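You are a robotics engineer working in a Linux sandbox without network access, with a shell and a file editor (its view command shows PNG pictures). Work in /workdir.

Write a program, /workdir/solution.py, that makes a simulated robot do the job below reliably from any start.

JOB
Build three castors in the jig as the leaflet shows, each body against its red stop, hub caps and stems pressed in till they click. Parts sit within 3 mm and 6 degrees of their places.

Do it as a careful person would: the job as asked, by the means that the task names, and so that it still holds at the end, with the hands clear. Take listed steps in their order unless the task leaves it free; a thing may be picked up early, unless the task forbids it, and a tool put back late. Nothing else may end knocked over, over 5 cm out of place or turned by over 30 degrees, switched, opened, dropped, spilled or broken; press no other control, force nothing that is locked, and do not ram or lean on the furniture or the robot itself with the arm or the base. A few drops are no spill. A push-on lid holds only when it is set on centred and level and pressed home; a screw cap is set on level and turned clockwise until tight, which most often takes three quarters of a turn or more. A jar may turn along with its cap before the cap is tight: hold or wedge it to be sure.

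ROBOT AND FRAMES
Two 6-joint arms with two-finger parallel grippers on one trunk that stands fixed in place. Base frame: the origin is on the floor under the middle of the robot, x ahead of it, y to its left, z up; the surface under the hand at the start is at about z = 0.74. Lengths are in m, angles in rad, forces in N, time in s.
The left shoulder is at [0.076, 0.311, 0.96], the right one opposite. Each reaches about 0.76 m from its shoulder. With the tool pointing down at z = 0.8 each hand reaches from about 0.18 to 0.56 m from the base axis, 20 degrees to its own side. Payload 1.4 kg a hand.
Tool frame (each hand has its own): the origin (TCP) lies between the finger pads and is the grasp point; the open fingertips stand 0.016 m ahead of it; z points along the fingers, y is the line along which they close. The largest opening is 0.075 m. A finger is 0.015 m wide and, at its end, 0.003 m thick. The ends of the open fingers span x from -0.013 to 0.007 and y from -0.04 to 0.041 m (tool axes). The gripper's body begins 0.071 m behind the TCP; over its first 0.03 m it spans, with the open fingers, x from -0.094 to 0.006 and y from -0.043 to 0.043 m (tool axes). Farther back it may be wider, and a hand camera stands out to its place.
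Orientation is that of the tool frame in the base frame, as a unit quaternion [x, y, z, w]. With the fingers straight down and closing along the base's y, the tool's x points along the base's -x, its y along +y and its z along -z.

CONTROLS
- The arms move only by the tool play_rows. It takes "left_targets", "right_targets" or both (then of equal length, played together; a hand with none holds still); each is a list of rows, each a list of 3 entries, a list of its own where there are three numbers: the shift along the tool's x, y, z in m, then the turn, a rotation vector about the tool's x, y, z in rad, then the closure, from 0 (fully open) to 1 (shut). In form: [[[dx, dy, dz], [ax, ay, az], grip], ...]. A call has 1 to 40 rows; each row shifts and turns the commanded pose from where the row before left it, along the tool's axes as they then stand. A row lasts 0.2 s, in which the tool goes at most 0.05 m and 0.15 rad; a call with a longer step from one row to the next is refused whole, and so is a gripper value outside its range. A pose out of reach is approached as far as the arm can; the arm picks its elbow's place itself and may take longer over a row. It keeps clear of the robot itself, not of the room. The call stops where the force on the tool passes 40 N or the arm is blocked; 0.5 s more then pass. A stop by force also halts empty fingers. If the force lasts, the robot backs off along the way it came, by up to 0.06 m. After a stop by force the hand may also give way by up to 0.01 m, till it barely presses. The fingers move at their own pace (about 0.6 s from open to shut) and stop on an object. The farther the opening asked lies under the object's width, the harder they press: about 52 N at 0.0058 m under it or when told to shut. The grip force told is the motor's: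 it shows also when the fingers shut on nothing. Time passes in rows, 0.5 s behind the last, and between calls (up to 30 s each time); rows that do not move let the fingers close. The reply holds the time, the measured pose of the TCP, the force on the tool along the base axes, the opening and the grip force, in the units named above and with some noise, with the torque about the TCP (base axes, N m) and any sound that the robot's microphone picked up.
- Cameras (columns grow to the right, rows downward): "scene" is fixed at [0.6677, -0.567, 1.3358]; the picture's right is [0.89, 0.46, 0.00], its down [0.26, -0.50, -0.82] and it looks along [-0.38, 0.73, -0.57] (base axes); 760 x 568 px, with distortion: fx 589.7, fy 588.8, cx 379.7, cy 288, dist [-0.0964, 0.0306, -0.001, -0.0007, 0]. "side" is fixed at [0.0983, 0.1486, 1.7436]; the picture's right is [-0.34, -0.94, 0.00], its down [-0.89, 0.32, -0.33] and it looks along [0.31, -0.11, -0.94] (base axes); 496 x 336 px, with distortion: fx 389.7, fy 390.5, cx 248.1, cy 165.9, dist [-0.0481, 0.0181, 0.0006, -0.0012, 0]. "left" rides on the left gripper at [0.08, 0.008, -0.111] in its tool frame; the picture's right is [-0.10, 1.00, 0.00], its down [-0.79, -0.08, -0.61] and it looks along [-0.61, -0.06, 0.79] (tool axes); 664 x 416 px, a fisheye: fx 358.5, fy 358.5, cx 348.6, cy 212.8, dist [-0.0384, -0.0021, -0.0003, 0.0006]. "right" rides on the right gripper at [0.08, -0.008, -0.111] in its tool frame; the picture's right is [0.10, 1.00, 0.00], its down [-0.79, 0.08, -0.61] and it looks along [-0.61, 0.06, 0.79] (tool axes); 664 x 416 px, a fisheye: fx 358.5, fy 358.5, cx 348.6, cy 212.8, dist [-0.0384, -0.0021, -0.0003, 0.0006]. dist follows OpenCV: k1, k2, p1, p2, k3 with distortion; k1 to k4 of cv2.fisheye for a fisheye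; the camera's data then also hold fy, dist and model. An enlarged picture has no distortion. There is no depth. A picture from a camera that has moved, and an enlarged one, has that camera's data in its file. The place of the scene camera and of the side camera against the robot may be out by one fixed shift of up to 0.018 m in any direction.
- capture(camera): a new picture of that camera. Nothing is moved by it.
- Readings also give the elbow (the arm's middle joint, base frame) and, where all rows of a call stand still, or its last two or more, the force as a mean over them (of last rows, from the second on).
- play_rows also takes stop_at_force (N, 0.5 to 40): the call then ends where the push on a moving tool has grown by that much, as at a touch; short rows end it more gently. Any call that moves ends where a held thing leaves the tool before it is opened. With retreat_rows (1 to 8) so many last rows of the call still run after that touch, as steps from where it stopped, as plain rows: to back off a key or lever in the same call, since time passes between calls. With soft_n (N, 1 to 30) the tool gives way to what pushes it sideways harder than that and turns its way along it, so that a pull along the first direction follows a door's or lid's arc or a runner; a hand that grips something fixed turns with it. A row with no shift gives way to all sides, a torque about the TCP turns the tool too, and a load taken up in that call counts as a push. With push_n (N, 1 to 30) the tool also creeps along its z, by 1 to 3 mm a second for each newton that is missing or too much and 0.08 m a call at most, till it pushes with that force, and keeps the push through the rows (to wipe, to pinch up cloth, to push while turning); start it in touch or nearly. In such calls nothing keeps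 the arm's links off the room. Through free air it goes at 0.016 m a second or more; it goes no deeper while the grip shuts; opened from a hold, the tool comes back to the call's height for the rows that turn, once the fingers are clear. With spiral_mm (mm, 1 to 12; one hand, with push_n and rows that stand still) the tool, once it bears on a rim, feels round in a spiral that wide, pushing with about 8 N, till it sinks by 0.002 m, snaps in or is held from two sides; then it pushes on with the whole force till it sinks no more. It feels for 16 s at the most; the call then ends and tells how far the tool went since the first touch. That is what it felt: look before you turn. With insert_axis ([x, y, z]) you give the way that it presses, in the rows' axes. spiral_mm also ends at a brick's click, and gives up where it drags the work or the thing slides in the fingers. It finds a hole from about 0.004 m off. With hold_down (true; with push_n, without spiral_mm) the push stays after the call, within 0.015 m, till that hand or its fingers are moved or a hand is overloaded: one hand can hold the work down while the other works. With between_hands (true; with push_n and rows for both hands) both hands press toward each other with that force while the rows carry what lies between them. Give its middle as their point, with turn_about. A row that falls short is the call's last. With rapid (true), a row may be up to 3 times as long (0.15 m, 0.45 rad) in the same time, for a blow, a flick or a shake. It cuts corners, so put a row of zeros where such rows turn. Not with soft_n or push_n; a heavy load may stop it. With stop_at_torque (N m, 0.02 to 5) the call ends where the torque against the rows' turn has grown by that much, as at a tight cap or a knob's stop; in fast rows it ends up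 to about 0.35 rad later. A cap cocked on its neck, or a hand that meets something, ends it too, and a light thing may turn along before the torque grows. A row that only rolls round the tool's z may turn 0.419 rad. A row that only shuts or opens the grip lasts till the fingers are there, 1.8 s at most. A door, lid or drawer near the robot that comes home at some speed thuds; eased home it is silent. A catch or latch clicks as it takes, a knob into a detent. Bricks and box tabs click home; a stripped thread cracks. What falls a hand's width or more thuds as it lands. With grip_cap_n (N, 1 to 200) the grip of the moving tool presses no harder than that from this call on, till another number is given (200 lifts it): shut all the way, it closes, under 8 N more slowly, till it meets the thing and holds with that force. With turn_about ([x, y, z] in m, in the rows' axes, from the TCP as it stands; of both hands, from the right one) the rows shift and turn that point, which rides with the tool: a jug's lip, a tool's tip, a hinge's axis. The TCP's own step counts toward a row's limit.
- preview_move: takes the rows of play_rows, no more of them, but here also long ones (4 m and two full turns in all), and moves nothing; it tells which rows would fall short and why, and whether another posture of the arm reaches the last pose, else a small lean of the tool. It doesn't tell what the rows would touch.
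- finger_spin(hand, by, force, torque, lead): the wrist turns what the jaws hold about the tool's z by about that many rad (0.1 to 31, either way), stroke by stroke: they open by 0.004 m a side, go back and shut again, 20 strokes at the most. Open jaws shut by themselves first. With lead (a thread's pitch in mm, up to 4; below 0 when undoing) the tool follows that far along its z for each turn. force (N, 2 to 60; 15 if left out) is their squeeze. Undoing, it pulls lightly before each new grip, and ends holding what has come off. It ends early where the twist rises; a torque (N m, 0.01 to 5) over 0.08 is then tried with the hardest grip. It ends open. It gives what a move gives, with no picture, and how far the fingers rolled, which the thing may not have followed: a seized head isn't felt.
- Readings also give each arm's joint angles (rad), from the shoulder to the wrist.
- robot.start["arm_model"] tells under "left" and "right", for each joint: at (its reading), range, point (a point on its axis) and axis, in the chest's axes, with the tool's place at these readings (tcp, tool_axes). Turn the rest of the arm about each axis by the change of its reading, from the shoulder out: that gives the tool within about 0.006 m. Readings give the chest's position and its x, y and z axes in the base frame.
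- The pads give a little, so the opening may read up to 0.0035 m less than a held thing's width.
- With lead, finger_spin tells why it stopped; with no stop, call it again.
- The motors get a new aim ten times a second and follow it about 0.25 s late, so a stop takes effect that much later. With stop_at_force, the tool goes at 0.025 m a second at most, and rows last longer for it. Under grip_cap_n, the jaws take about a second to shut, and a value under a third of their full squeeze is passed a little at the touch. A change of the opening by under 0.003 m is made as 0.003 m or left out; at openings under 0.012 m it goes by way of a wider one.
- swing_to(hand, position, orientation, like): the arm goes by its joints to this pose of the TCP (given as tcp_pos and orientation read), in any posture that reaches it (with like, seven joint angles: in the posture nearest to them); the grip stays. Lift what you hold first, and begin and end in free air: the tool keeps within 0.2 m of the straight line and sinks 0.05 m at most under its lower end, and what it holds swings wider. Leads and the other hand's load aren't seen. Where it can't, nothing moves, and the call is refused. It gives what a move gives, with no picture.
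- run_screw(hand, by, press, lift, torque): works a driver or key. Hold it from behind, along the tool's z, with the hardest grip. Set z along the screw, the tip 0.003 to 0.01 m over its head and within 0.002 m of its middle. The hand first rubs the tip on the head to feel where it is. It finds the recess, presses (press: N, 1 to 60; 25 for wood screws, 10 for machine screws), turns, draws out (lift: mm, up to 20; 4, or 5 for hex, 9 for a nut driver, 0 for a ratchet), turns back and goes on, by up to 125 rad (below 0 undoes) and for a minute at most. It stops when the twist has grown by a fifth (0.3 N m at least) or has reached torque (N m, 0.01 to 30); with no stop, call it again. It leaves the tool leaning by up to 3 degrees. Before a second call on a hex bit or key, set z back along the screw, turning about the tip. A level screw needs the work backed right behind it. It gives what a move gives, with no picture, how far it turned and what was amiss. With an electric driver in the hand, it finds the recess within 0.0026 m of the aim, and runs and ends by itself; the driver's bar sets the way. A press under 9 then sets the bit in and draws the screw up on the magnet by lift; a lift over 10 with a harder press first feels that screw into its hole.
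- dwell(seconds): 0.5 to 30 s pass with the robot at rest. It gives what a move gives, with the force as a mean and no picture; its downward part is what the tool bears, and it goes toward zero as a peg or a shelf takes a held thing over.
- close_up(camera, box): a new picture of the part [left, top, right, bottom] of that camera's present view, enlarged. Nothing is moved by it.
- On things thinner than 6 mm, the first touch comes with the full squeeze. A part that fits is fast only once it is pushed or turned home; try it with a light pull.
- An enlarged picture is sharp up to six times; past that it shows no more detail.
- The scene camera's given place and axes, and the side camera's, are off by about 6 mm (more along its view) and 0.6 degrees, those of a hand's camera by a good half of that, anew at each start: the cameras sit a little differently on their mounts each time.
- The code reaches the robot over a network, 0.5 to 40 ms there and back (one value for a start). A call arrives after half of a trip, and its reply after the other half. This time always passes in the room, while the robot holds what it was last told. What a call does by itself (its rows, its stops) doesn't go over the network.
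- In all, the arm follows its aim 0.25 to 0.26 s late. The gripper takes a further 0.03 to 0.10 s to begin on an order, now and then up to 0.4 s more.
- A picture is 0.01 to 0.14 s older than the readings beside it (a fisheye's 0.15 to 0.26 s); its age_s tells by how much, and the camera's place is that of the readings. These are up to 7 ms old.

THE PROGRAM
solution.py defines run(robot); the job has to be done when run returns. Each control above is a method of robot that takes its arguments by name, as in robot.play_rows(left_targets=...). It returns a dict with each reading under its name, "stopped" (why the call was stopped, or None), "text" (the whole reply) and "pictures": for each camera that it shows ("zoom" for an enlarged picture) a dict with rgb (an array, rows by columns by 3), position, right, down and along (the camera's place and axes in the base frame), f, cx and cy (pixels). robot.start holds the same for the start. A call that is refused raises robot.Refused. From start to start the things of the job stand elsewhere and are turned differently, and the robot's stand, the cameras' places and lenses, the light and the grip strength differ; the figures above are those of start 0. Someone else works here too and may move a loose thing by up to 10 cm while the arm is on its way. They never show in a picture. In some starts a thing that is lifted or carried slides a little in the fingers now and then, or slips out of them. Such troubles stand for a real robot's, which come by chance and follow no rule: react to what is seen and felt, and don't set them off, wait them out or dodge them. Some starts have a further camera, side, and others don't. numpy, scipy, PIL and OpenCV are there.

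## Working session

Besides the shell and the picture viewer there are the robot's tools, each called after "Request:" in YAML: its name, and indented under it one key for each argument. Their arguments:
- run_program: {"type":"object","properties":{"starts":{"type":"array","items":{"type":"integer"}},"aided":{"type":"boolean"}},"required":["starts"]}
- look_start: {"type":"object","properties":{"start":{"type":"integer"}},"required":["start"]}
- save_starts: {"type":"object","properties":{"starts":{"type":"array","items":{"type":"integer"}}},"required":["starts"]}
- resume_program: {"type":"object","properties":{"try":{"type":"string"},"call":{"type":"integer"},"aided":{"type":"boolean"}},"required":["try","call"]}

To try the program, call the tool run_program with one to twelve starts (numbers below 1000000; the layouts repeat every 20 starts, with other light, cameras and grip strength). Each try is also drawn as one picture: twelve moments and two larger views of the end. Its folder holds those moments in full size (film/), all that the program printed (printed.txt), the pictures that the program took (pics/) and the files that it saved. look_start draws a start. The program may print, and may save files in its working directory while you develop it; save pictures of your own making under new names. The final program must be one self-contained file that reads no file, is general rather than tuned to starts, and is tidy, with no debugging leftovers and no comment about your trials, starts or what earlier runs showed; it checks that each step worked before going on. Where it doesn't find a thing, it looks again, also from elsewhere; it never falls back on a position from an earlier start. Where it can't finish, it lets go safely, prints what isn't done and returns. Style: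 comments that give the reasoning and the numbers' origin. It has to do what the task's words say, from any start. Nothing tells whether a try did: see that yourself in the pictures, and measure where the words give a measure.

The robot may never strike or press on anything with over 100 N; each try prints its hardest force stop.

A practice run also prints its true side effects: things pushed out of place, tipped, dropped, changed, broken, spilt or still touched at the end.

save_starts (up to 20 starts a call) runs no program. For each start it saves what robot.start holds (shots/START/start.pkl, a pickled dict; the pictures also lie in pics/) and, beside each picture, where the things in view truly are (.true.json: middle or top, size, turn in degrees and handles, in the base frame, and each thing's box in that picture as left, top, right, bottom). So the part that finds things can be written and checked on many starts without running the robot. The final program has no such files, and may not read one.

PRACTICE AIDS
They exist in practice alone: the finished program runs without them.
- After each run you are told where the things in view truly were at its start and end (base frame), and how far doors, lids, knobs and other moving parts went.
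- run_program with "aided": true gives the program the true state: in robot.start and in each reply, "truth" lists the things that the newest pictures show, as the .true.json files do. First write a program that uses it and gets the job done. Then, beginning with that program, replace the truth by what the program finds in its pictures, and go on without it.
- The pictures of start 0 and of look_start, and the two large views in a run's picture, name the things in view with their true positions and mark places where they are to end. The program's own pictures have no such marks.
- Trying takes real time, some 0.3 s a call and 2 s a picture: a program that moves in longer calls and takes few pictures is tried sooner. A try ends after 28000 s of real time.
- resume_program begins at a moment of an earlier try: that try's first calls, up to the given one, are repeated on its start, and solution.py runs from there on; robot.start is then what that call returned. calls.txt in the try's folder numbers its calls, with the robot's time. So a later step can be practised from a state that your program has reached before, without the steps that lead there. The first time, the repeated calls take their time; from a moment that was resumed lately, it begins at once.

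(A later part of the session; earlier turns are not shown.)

Request:
run_program:
  starts: [25,29]

```text
start 25: the program ran to its end; ended at 1304 s after 734 calls; force stops 0; side effects: none; picture: runs/022_start25/film.png
truly, at the start (base frame, m): castor axle middle [0.343, -0.105, 0.747], turned 178.0 degrees; castor wheel middle [0.314, 0.521, 0.757], turned -90.0 degrees; castor wheel middle [0.314, 0.406, 0.757], turned 48.0 degrees; castor body middle [0.324, 0.044, 0.758], turned -90.0 degrees; castor axle middle [0.301, -0.047, 0.78], turned -47.0 degrees; castor wheel middle [0.394, 0.521, 0.757], turned -90.0 degrees; castor wheel middle [0.394, 0.441, 0.757], turned -90.0 degrees; castor body middle [0.414, 0.044, 0.758], turned -90.0 degrees; castor axle middle [0.28, 0.105, 0.78], turned -95.0 degrees; castor wheel middle [0.474, 0.521, 0.757], turned -90.0 degrees; castor wheel middle [0.627, 0.541, 0.757], turned -19.0 degrees; castor body middle [0.504, 0.044, 0.758], turned -90.0 degrees; hub cap middle [0.564, 0.296, 0.755], turned -90.0 degrees; castor stem middle [0.556, 0.512, 0.766], turned -90.0 degrees; hub cap middle [0.564, 0.236, 0.755], turned -90.0 degrees; castor stem middle [0.556, 0.457, 0.766], turned -90.0 degrees
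truly, at the end (base frame, m): castor axle middle [0.435, 0.341, 0.79], turned -99.0 degrees; castor wheel middle [0.435, 0.251, 0.77], turned -175.0 degrees; castor wheel middle [0.435, 0.341, 0.77], turned -22.0 degrees; castor body middle [0.425, 0.243, 0.788], turned -90.0 degrees; castor wheel middle [0.435, 0.16, 0.805], turned -150.0 degrees; castor wheel middle [0.435, 0.161, 0.77], turned -174.0 degrees; castor body middle [0.425, 0.153, 0.788], turned -90.0 degrees; castor axle middle [0.435, 0.161, 0.79], turned -82.0 degrees; castor wheel middle [0.435, 0.25, 0.805], turned -123.0 degrees; castor wheel middle [0.435, 0.341, 0.805], turned -32.0 degrees; castor body middle [0.425, 0.334, 0.788], turned -91.0 degrees; hub cap middle [0.435, 0.161, 0.821], turned -114.0 degrees; castor stem middle [0.392, 0.318, 0.788], turned -91.0 degrees; hub cap middle [0.435, 0.251, 0.821], turned -87.0 degrees; castor stem middle [0.392, 0.227, 0.788], turned -90.0 degrees; hub cap middle [0.435, 0.341, 0.821], turned -65.0 degrees

start 29: the program ran to its end; ended at 1509 s after 758 calls; force stops 0; side effects: none; picture: runs/022_start29/film.png
truly, at the start (base frame, m): castor axle middle [0.287, -0.12, 0.78], turned -79.0 degrees; castor wheel middle [0.314, 0.45, 0.757], turned -90.0 degrees; castor wheel middle [0.296, 0.341, 0.757], turned 24.0 degrees; castor body middle [0.324, -0.027, 0.758], turned -90.0 degrees; castor axle middle [0.535, -0.122, 0.78], turned -147.0 degrees; castor wheel middle [0.394, 0.45, 0.757], turned -90.0 degrees; castor wheel middle [0.394, 0.37, 0.757], turned -90.0 degrees; castor body middle [0.414, -0.027, 0.758], turned -90.0 degrees; castor axle middle [0.59, -0.056, 0.78], turned -65.0 degrees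; castor wheel middle [0.474, 0.45, 0.757], turned -90.0 degrees; castor wheel middle [0.474, 0.37, 0.757], turned -90.0 degrees; castor body middle [0.504, -0.027, 0.758], turned -90.0 degrees; hub cap middle [0.564, 0.225, 0.755], turned -90.0 degrees; castor stem middle [0.556, 0.441, 0.766], turned -90.0 degrees; hub cap middle [0.564, 0.165, 0.755], turned -90.0 degrees; castor stem middle [0.556, 0.386, 0.766], turned -90.0 degrees
truly, at the end (base frame, m): castor axle middle [0.434, 0.09, 0.79], turned -43.0 degrees; castor wheel middle [0.435, 0.27, 0.77], turned -162.0 degrees; castor wheel middle [0.296, 0.341, 0.757], turned 24.0 degrees; castor body middle [0.309, -0.031, 0.758], turned -74.0 degrees; castor axle middle [0.434, 0.181, 0.79], turned -134.0 degrees; castor wheel middle [0.434, 0.181, 0.77], turned -175.0 degrees; castor wheel middle [0.434, 0.09, 0.77], turned -163.0 degrees; castor body middle [0.417, -0.028, 0.758], turned -82.0 degrees; castor axle middle [0.434, 0.27, 0.79], turned -30.0 degrees; castor wheel middle [0.474, 0.45, 0.757], turned -90.0 degrees; castor wheel middle [0.474, 0.37, 0.757], turned -90.0 degrees; castor body middle [0.504, -0.027, 0.758], turned -90.0 degrees; hub cap middle [0.564, 0.225, 0.755], turned -90.0 degrees; castor stem middle [0.556, 0.441, 0.766], turned -90.0 degrees; hub cap middle [0.564, 0.165, 0.755], turned -90.0 degrees; castor stem middle [0.556, 0.386, 0.766], turned -90.0 degrees
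Not done: castor 1 lacks its body and all after it: a body is not where it was
Not done: castor 2 lacks its body and all after it: a body is not where it was
Not done: castor 3 lacks its body and all after it: a body is not where it was
```

View /workdir/runs/022_start25/film.png

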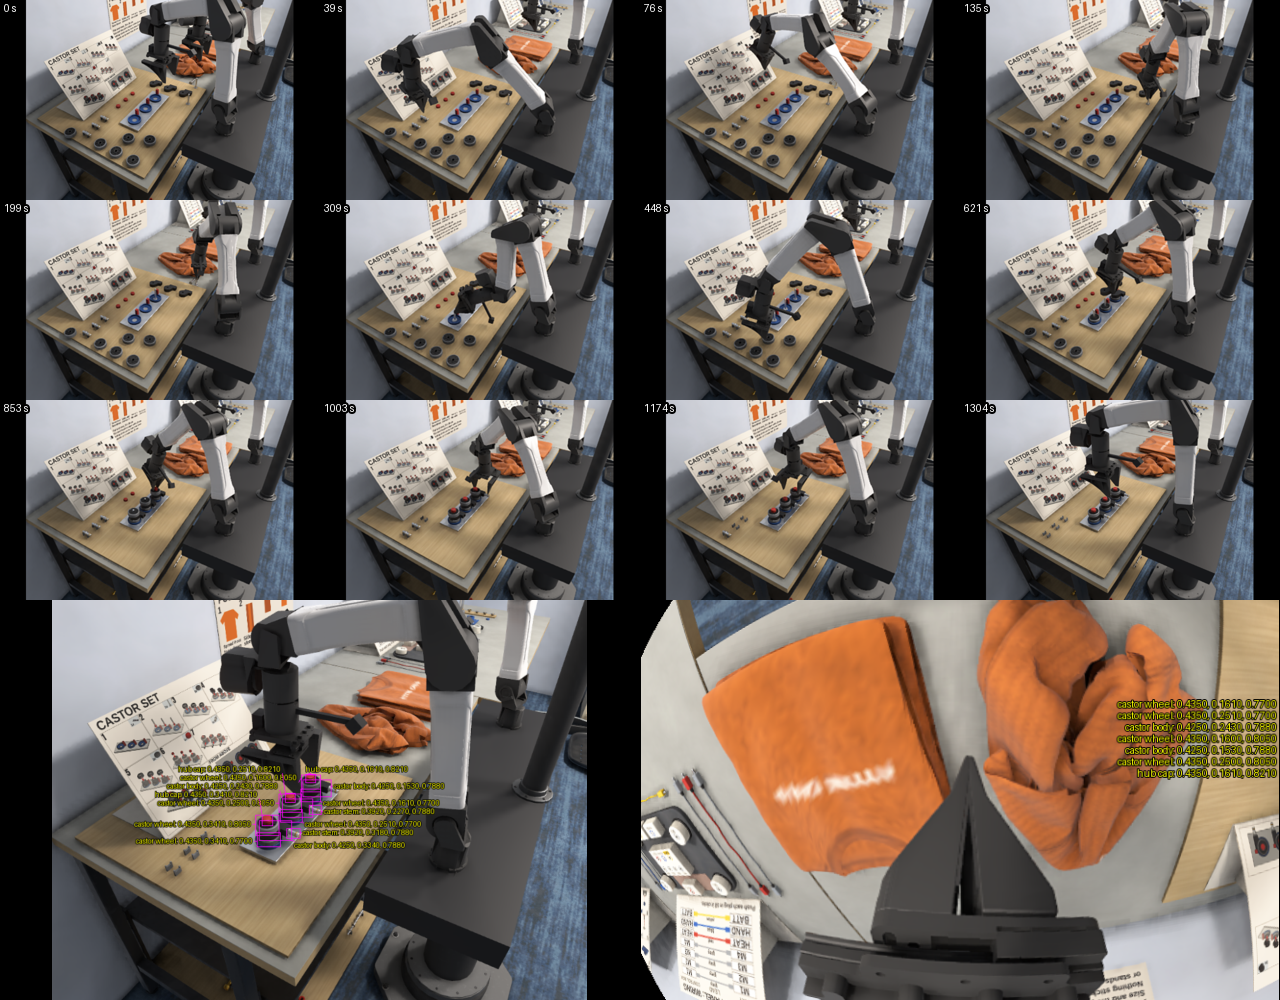

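```bash
cd /workdir; cat > lg.sh <<'E'
#!/bin/sh
# lg.sh run : digest
grep -v ' jig o\| fit o\| held o\|candidate\|fingers o' runs/$1/log.txt | cut -c1-${2:-140}
E
chmod +x lg.sh; ./lg.sh 022_start25 | grep -v 'line up\|tried\|pick miss\|press \|shut\|bearer\|ways' | head -150
```

```text
 27 confirm wheel 0.61 [-41. 191.   1.]
 28 confirm wheel 0.62 [-41. 271.   2.]
 31 confirm wheel 0.58 [-122.  271.    2.]
 34 confirm wheel 0.62 [ 40. 271.   1.]
 37 confirm wheel 0.60 [-121.  156.    1.]
 40 confirm wheel 0.58 [192. 291.  -1.]
 43 confirm stem 0.69 [ 99. 261.  17.]
 44 confirm stem 0.67 [100. 151.  17.]
 45 confirm stem 0.68 [ 99. 206.  17.]
 48 confirm axle 0.30 [215.  62.   1.]
 49 confirm axle 0.01 [215. 201.   1.]
 52 confirm axle 0.08 [233. -64.  -1.]
 55 confirm axle 0.55 [ -92. -326.    1.]
 84 blocked at [-2.7   0.91  0.24]
102 sitting axle 0.72 [-0.17 -0.22  0.25] 0.12 -0.00
102 DONE axle 0 182.50
123 sitting axle 0.77 [ 0.06 -0.01  0.13] 0.02 0.00
123 DONE axle 1 217.30
123 detour 6.99 left [ -90.65 -327.52    1.67] [-153.15  -25.89    0.  ] -60.00 False
137 set down -2.27 [ 0.24  0.23 -4.06]
166 TROUBLE Trouble('the way leads out of reach')
171 set down 11.03 [-1.38 -1.83 -5.72]
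174 detour 5.78 left [-129.11    1.85    9.95] [-153.15  -25.89    0.  ] -60.00 False
188 set down 0.34 [-0.01  0.39 -5.51]
219 sitting axle 0.73 [-0.7  -0.71 -0.4 ] 0.48 0.01
219 DONE axle 2 438.80
236 home -2.29 [ 0.15 -0.42 -2.23]
241 sitting wheel 0.59 [-0.74  0.12  0.12] 0.31 0.01
241 DONE wheel 0 481.60
258 home -3.45 [ 0.27  0.12 -3.03]
263 sitting wheel 0.61 [0.24 0.36 0.15] 0.41 0.01
263 DONE wheel 1 525.30
278 home -2.93 [ 0.28  0.18 -3.03]
283 sitting wheel 0.59 [-0.45 -0.61 -0.  ] 0.29 0.01
283 DONE wheel 2 561.70
302 home -0.04 [0.05 0.09 0.05]
307 sitting body 0.53 [-0.63  0.57  0.09] 0.38 -0.33
307 DONE body 0 602.10
328 home 0.14 [ 0.72 -0.02 -0.92]
333 sitting body 0.58 [ 0.45 -0.16 -0.14] 0.34 -0.43
333 DONE body 1 643.70
360 home -0.23 [ 2.44  0.72 -4.53]
365 sitting body 0.50 [ 0.02  0.86 -0.18] 0.56 -0.30
365 DONE body 2 697.40
384 home 0.11 [ 0.5  -0.07 -3.12]
389 sitting wheel 0.61 [-0.34 -0.31  0.3 ] 0.21 0.01
389 DONE wheel 0 737.10
406 home 0.14 [ 0.58 -0.06 -3.65]
411 sitting wheel 0.64 [ 0.29 -0.45  0.14] 0.26 0.01
411 DONE wheel 1 772.40
430 home 0.12 [ 2.81  0.6  -4.18]
435 sitting wheel 0.62 [ 0.7   0.49 -0.12] 0.11 0.01
435 DONE wheel 2 812.60
465 TEXT heard: snap
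471 sitting cap 0.78 [-1.11  0.38  0.28] 1.15 0.00
471 DONE cap 0 864.40
494 TEXT heard: snap
500 sitting cap 0.83 [-0.47 -0.16  0.36] 1.31 0.01
500 DONE cap 1 904.60
524 TEXT heard: snap
530 sitting cap 0.75 [-0.28  0.49 -0.06] 0.26 0.00
530 DONE cap 2 946.40
554 home -0.18 [ 2.14 -0.32 -3.51]
559 sitting stem 0.72 [-1.07 -0.58 -0.4 ] 1.36 0.01
564 vice miss [-1.74  2.84 -1.36] [ 0.62  0.21 -0.02]
566 vice miss [-0.36  0.22  0.1 ] [0.7  0.36 0.02]
568 TEXT heard: snap
569 clamped 56.00 58.40 [ 0.3   0.35 -1.93] ['heard: snap']
574 off stop 0.09 -0.14
574 DONE stem 0 1020.50
605 blocked at [-0.02  0.16 -4.85]
623 blocked at [-0.04 -1.14 -6.28]
631 blocked at [-0.39 -0.82 -4.11]
640 home -2.37 [ 3.44 -0.07 -5.89]
645 sitting stem 0.71 [-2.24 -0.56 -0.44] 0.96 0.00
650 vice miss [-1.67  2.09 -0.42] [0.17 0.2  0.11]
652 vice miss [-1.22  0.84  0.19] [0.39 0.39 0.56]
654 vice miss [-2.77  0.21 -1.3 ] [0.91 0.55 0.64]
656 TEXT heard: snap
657 clamped 56.00 57.60 [ 0.34  0.53 -3.38] ['heard: snap']
662 off stop -0.18 0.20
662 DONE stem 1 1173.60
685 blocked at [-0.7  -2.29 -1.04]
699 blocked at [-0.44 -0.88 -8.65]
711 home -4.03 [ 3.02  0.28 -5.07]
716 sitting stem 0.73 [-2.36 -1.05 -0.61] 0.84 0.00
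721 vice miss [-2.47  2.83 -0.15] [ 0.2  -0.04 -0.32]
723 vice miss [-1.52  1.61  0.  ] [0.45 0.06 0.01]
725 vice miss [-1.89 -0.01 -0.32] [1.03 0.22 0.13]
727 TEXT heard: snap
728 clamped 56.00 58.00 [ 0.29  0.71 -2.67] ['heard: snap']
733 off stop -0.09 -0.62
733 DONE stem 2 1298.60
734 cpu 122.48
```

```bash
cd /workdir && ./lg.sh 022_start25 | awk '($1>=137 && $1<=219) || ($1>=575 && $1<=640)' | cut -c1-110; echo ======; ./lg.sh 022_start29 | grep -v 'line up\|tried\|press \|bearer' | awk '$1<330' | cut -c1-110
```

```text
137 set down -2.27 [ 0.24  0.23 -4.06]
140 ways axle 2 [(np.float64(3.8), 'left')]
145 pick miss [ 1.08 -1.05 -3.12] [ 0.06 -0.24  0.13]
147 pick miss [-0.59  0.82 -2.53] [0.17 0.05 0.21]
149 pick miss [ 0.99 -0.4  -1.28] [0.05 0.03 0.3 ]
151 shut 0.01 30.40
158 line up ahead 0.64 miss [ 3.12 -1.07  0.  ] askew 1.64
160 line up ahead 0.77 miss [ 3.96 -2.39  0.  ] askew 2.26
162 line up ahead 1.49 miss [3.09 0.99 0.  ] askew 3.10
164 line up ahead 3.12 miss [2.47 0.86 0.  ] askew 3.41
166 line up ahead 4.95 miss [-0.65  0.2   0.  ] askew 3.63
166 TROUBLE Trouble('the way leads out of reach')
171 set down 11.03 [-1.38 -1.83 -5.72]
174 ways axle 2 [None]
174 detour 5.78 left [-129.11    1.85    9.95] [-153.15  -25.89    0.  ] -60.00 False
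179 pick miss [-0.29  1.51 -0.83] [-0.09 -0.17 -0.36]
181 pick miss [-0.07  0.61 -0.53] [-0.06 -0.24  0.14]
183 shut 0.01 39.20
188 set down 0.34 [-0.01  0.39 -5.51]
191 ways axle 2 [(np.float64(3.8), 'left')]
196 pick miss [ 1.11 -1.74 -3.27] [-0.3  -0.39  0.14]
198 pick miss [-1.64  0.86 -2.61] [ 0.11 -0.04 -0.15]
200 pick miss [ 0.74  0.09 -1.25] [ 0.28 -0.05 -0.44]
202 shut 0.01 44.60
209 line up ahead 0.73 miss [2.43 1.11 0.  ] askew 1.61
211 line up ahead 1.08 miss [ 1.39 -0.18  0.  ] askew 1.32
213 line up ahead 3.67 miss [0.54 0.15 0.  ] askew 1.16
214 tried [0. 0. 0.] 0 2.71 [-1.19 -0.39  1.62]
219 sitting axle 0.73 [-0.7  -0.71 -0.4 ] 0.48 0.01
219 DONE axle 2 438.80
219 ways wheel 0 [(np.float64(0.3), 'left'), (np.float64(0.4), 'left'), (np.float64(0.4), 'left'), (np.float64
579 pick miss [-0.04 -0.59 -2.81] [0.14 0.73 0.05]
581 pick miss [-0.6  -0.64 -1.72] [ 0.26  1.18 -0.04]
583 pick miss [1.89 0.41 0.42] [ 0.22  1.04 -0.09]
585 shut 0.01 58.00
589 bearer [ 0.81 -0.31 29.75] -0.38
591 line up ahead 7.30 miss [0.   0.34 2.46] askew 1.01
593 line up ahead 4.43 miss [0.   0.28 0.75] askew 1.24
595 line up ahead 4.67 miss [-0.   -0.    0.85] askew 1.47
597 line up ahead 4.18 miss [-0.   -0.06  1.03] askew 1.57
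599 line up ahead 3.88 miss [0.   0.11 0.99] askew 1.66
601 line up ahead 1.92 miss [ 0.    0.46 -0.33] askew 1.65
602 tried [ 0.  0. -0.] 0 -1.26 [ 2.82  0.22 -3.67]
603 tried [ 0.  0. -0.] 1.50 -2.06 [ 4.76  0.13 -3.74]
604 tried [ 0.  0. -0.] 3 -2.84 [ 6.45  0.11 -3.76]
605 blocked at [-0.02  0.16 -4.85]
609 line up ahead 1.98 miss [ 0.01  1.77 -1.09] askew 0.48
611 line up ahead 3.58 miss [0.01 1.22 0.51] askew 0.45
613 line up ahead 3.06 miss [ 0.01  1.16 -0.36] askew 0.43
615 line up ahead 4.57 miss [-0.   -0.5   1.06] askew 0.32
617 line up ahead 1.70 miss [ 0.01  1.79 -1.28] askew 0.42
619 line up ahead 4.63 miss [0.   0.59 0.51] askew 0.49
620 tried [-0.   -0.07 -0.8 ] 0 -1.38 [ 4.09  0.24 -5.36]
621 tried [-0.   -0.07 -0.8 ] 1.50 -1.98 [ 5.54  0.19 -4.51]
622 tried [-0.   -0.07 -0.8 ] 3 -2.75 [ 6.94  0.24 -4.13]
623 blocked at [-0.04 -1.14 -6.28]
627 line up ahead 3.63 miss [0.   0.32 0.52] askew 0.24
628 tried [0.   0.07 0.8 ] 0 -0.70 [ 3.34  0.15 -4.2 ]
629 tried [0.   0.07 0.8 ] 1.50 -1.42 [ 5.55  0.15 -4.9 ]
630 tried [0.   0.07 0.8 ] 3 -2.16 [ 7.09  0.09 -4.83]
631 blocked at [-0.39 -0.82 -4.11]
635 line up ahead 0.96 miss [ 0.01  1.08 -0.39] askew 0.34
637 line up ahead 4.12 miss [ 0.    0.03 -0.07] askew 0.16
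638 tried [ 0.01  0.8  -0.07] 0 -0.16 [ 4.84  0.11 -6.81]
639 tried [ 0.01  0.8  -0.07] 1.50 9.99 [ 3.2   0.04 -3.83]
640 home -2.37 [ 3.44 -0.07 -5.89]
======
 27 confirm wheel 0.60 [-41. 191.   1.]
 30 confirm wheel 0.61 [ 40. 191.   1.]
 31 confirm wheel 0.63 [ 40. 271.   1.]
 34 confirm wheel 0.60 [-121.  272.    2.]
 35 confirm wheel 0.59 [-141.  162.    3.]
 38 confirm wheel 0.60 [-41. 272.   2.]
 41 confirm stem 0.68 [100. 206.  17.]
 42 confirm stem 0.63 [100. 151.  17.]
 43 confirm stem 0.68 [100. 262.  17.]
 46 confirm axle 0.75 [-149. -301.    2.]
 46 ways axle 0 [(np.float64(0.4), 'left'), (np.float64(1.2), 'right'), (np.float64(1.0), 'right')]
 51 pick miss [-0.46  1.28 -2.14] [0.04 0.04 0.33]
 53 pick miss [ 0.71 -1.21  1.19] [ 0.07 -0.2   0.28]
 55 shut 0.01 41.50
 69 sitting axle 0.70 [ 0.94 -0.42 -1.16] 0.19 0.00
 69 DONE axle 0 105.50
 69 ways axle 1 [(np.float64(1.8), 'left'), (np.float64(1.8), 'left')]
 74 pick miss [ 0.28 -0.51 -2.63] [ 0.03 -0.06  0.11]
 76 pick miss [ 0.05  0.34 -2.1 ] [-0.01  0.12  0.1 ]
 78 pick miss [ 1.87 -1.14  1.84] [ 0.03 -0.35  0.07]
 80 pick miss [ 0.32  0.34 -0.61] [ 0.05 -0.13  0.11]
 82 shut 0.01 39.40
102 sitting axle 0.78 [0.62 0.02 0.29] 0.40 -0.01
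102 DONE axle 1 158.50
102 ways axle 2 [(np.float64(1.8), 'left')]
107 pick miss [-1.47  1.4  -4.81] [ 0.18  0.5  -0.05]
109 pick miss [-1.49  1.45 -1.7 ] [0.21 1.28 0.  ]
111 pick miss [-0.46  1.99 -0.39] [-0.08  1.9  -0.02]
113 shut 0.01 39.10
129 sitting axle 0.81 [ 1.02 -0.16  0.04] 0.43 -0.01
129 DONE axle 2 208.80
129 ways wheel 0 [(np.float64(0.4), 'left'), (np.float64(0.4), 'left'), (np.float64(0.5), 'left'), (np.float64
134 pick miss [-1.12 -0.88 -0.93] [0.12 0.29 0.02]
136 shut 0.05 27.00
144 home -3.04 [ 0.   -0.38 -2.25]
149 sitting wheel 0.58 [-0.14  0.01  0.1 ] 0.34 0.01
149 DONE wheel 0 245.30
149 ways wheel 1 [(np.float64(0.4), 'left'), (np.float64(0.4), 'left'), (np.float64(0.4), 'left'), (np.float64
154 pick miss [-0.42 -0.18 -3.06] [0.2  0.89 0.07]
156 pick miss [0.15 0.07 0.29] [0.06 0.34 0.04]
158 shut 0.05 27.50
166 home -4.96 [ 0.5  -0.67 -3.52]
171 sitting wheel 0.58 [-0.05  0.22  0.36] 0.31 0.01
171 DONE wheel 1 286.40
171 ways wheel 2 [(np.float64(0.5), 'left'), (np.float64(0.5), 'left'), (np.float64(0.4), 'left'), (np.float64
176 pick miss [ 0.52 -0.11 -2.28] [ 0.06  0.27 -0.05]
178 pick miss [-0.11 -0.44 -1.33] [ 0.13  0.46 -0.  ]
180 shut 0.05 25.70
188 home -3.96 [ 0.05  0.   -2.48]
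193 sitting wheel 0.60 [ 0.07 -0.17  0.07] 0.30 0.00
193 DONE wheel 2 325.50
193 ways body 0 [(np.float64(1.0), 'left'), (np.float64(0.6), 'left'), (np.float64(0.6), 'left')]
198 pick miss [  0.85  -1.27 -23.41] [-0.07 -0.39 -0.13]
200 pick miss [ -1.36   2.76 -25.7 ] [-0.71  0.23  0.44]
202 pick miss [ -0.82   2.14 -26.14] [-1.22  0.49  0.59]
204 pick miss [ -0.75   2.09 -27.13] [-1.7   0.69  0.76]
206 shut 0.00 43.90
208 TROUBLE Lost('a body is not where it was')
212 ways body 0 [(np.float64(1.0), 'left'), (np.float64(0.6), 'left'), (np.float64(0.6), 'left')]
217 pick miss [ -0.22   1.73 -25.16] [-0.65  0.26  0.05]
219 pick miss [  0.25   1.94 -25.91] [-1.16  0.49  0.27]
221 pick miss [  0.22   1.18 -26.71] [-1.7   0.63  0.28]
223 pick miss [ -0.83  -0.2  -25.59] [-1.87  0.69  0.38]
225 shut 0.00 43.50
227 TROUBLE Lost('a body is not where it was')
231 ways body 0 [(np.float64(1.0), 'left'), (np.float64(0.6), 'left'), (np.float64(0.6), 'left')]
236 pick miss [  0.81  -0.94 -26.22] [0.07 0.2  0.17]
238 pick miss [  1.62  -1.12 -26.79] [0.05 0.22 0.15]
240 pick miss [  2.64  -1.7  -26.31] [-0.1  -0.   -0.06]
242 pick miss [  1.42  -0.93 -25.68] [0.04 0.28 0.1 ]
244 shut 0.00 43.80
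246 TROUBLE Lost('a body is not where it was')
250 ways body 0 [(np.float64(1.0), 'left'), (np.float64(0.6), 'left'), (np.float64(0.6), 'left')]
255 pick miss [  3.36  -3.57 -27.84] [ 0.4   0.29 -0.26]
257 pick miss [  4.59  -5.51 -27.02] [ 0.86 -0.01 -0.49]
259 pick miss [  2.92  -5.16 -27.87] [ 1.14 -0.11 -0.37]
261 pick miss [  2.66  -4.9  -27.67] [ 1.25 -0.16 -0.38]
263 shut 0.00 43.40
265 TROUBLE Lost('a body is not where it was')
269 ways body 0 [(np.float64(1.0), 'left'), (np.float64(0.6), 'left'), (np.float64(0.6), 'left')]
274 pick miss [  6.21  -7.35 -26.13] [ 0.79 -0.75 -0.46]
276 pick miss [  7.44  -7.54 -24.43] [ 1.51 -1.37 -1.04]
278 pick miss [  5.31  -9.34 -24.86] [ 2.51 -2.03 -0.9 ]
280 pick miss [  5.15  -8.57 -25.07] [ 3.41 -2.72 -1.08]
282 shut 0.00 43.80
284 TROUBLE Lost('a body is not where it was')
288 ways body 0 [(np.float64(1.0), 'left'), (np.float64(0.6), 'left'), (np.float64(0.6), 'left')]
293 pick miss [  8.79 -11.13 -26.3 ] [ 1.3  -1.26 -0.85]
295 pick miss [  9.88 -11.67 -25.19] [ 2.63 -2.28 -1.78]
297 pick miss [  7.98 -12.76 -24.09] [ 4.13 -3.28 -1.86]
299 pick miss [  7.92 -12.69 -24.26] [ 5.65 -4.31 -2.61]
301 shut 0.00 44.00
303 TROUBLE Lost('a body is not where it was')
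307 ways body 0 [(np.float64(1.0), 'left'), (np.float64(0.6), 'left'), (np.float64(0.6), 'left')]
313 pick miss [  94.88  -21.77 -116.5 ] [  8.02 -27.2   24.85]
317 pick miss [ 73.05 -22.32 -72.93] [  9.75 -36.02  37.58]
321 pick miss [ 65.73 -13.59 -76.6 ] [ 12.3  -43.98  47.07]
325 pick miss [  88.91  -13.95 -112.91] [ 12.28 -52.45  54.01]
327 shut 0.00 43.70
329 TROUBLE Lost('a body is not where it was')
```

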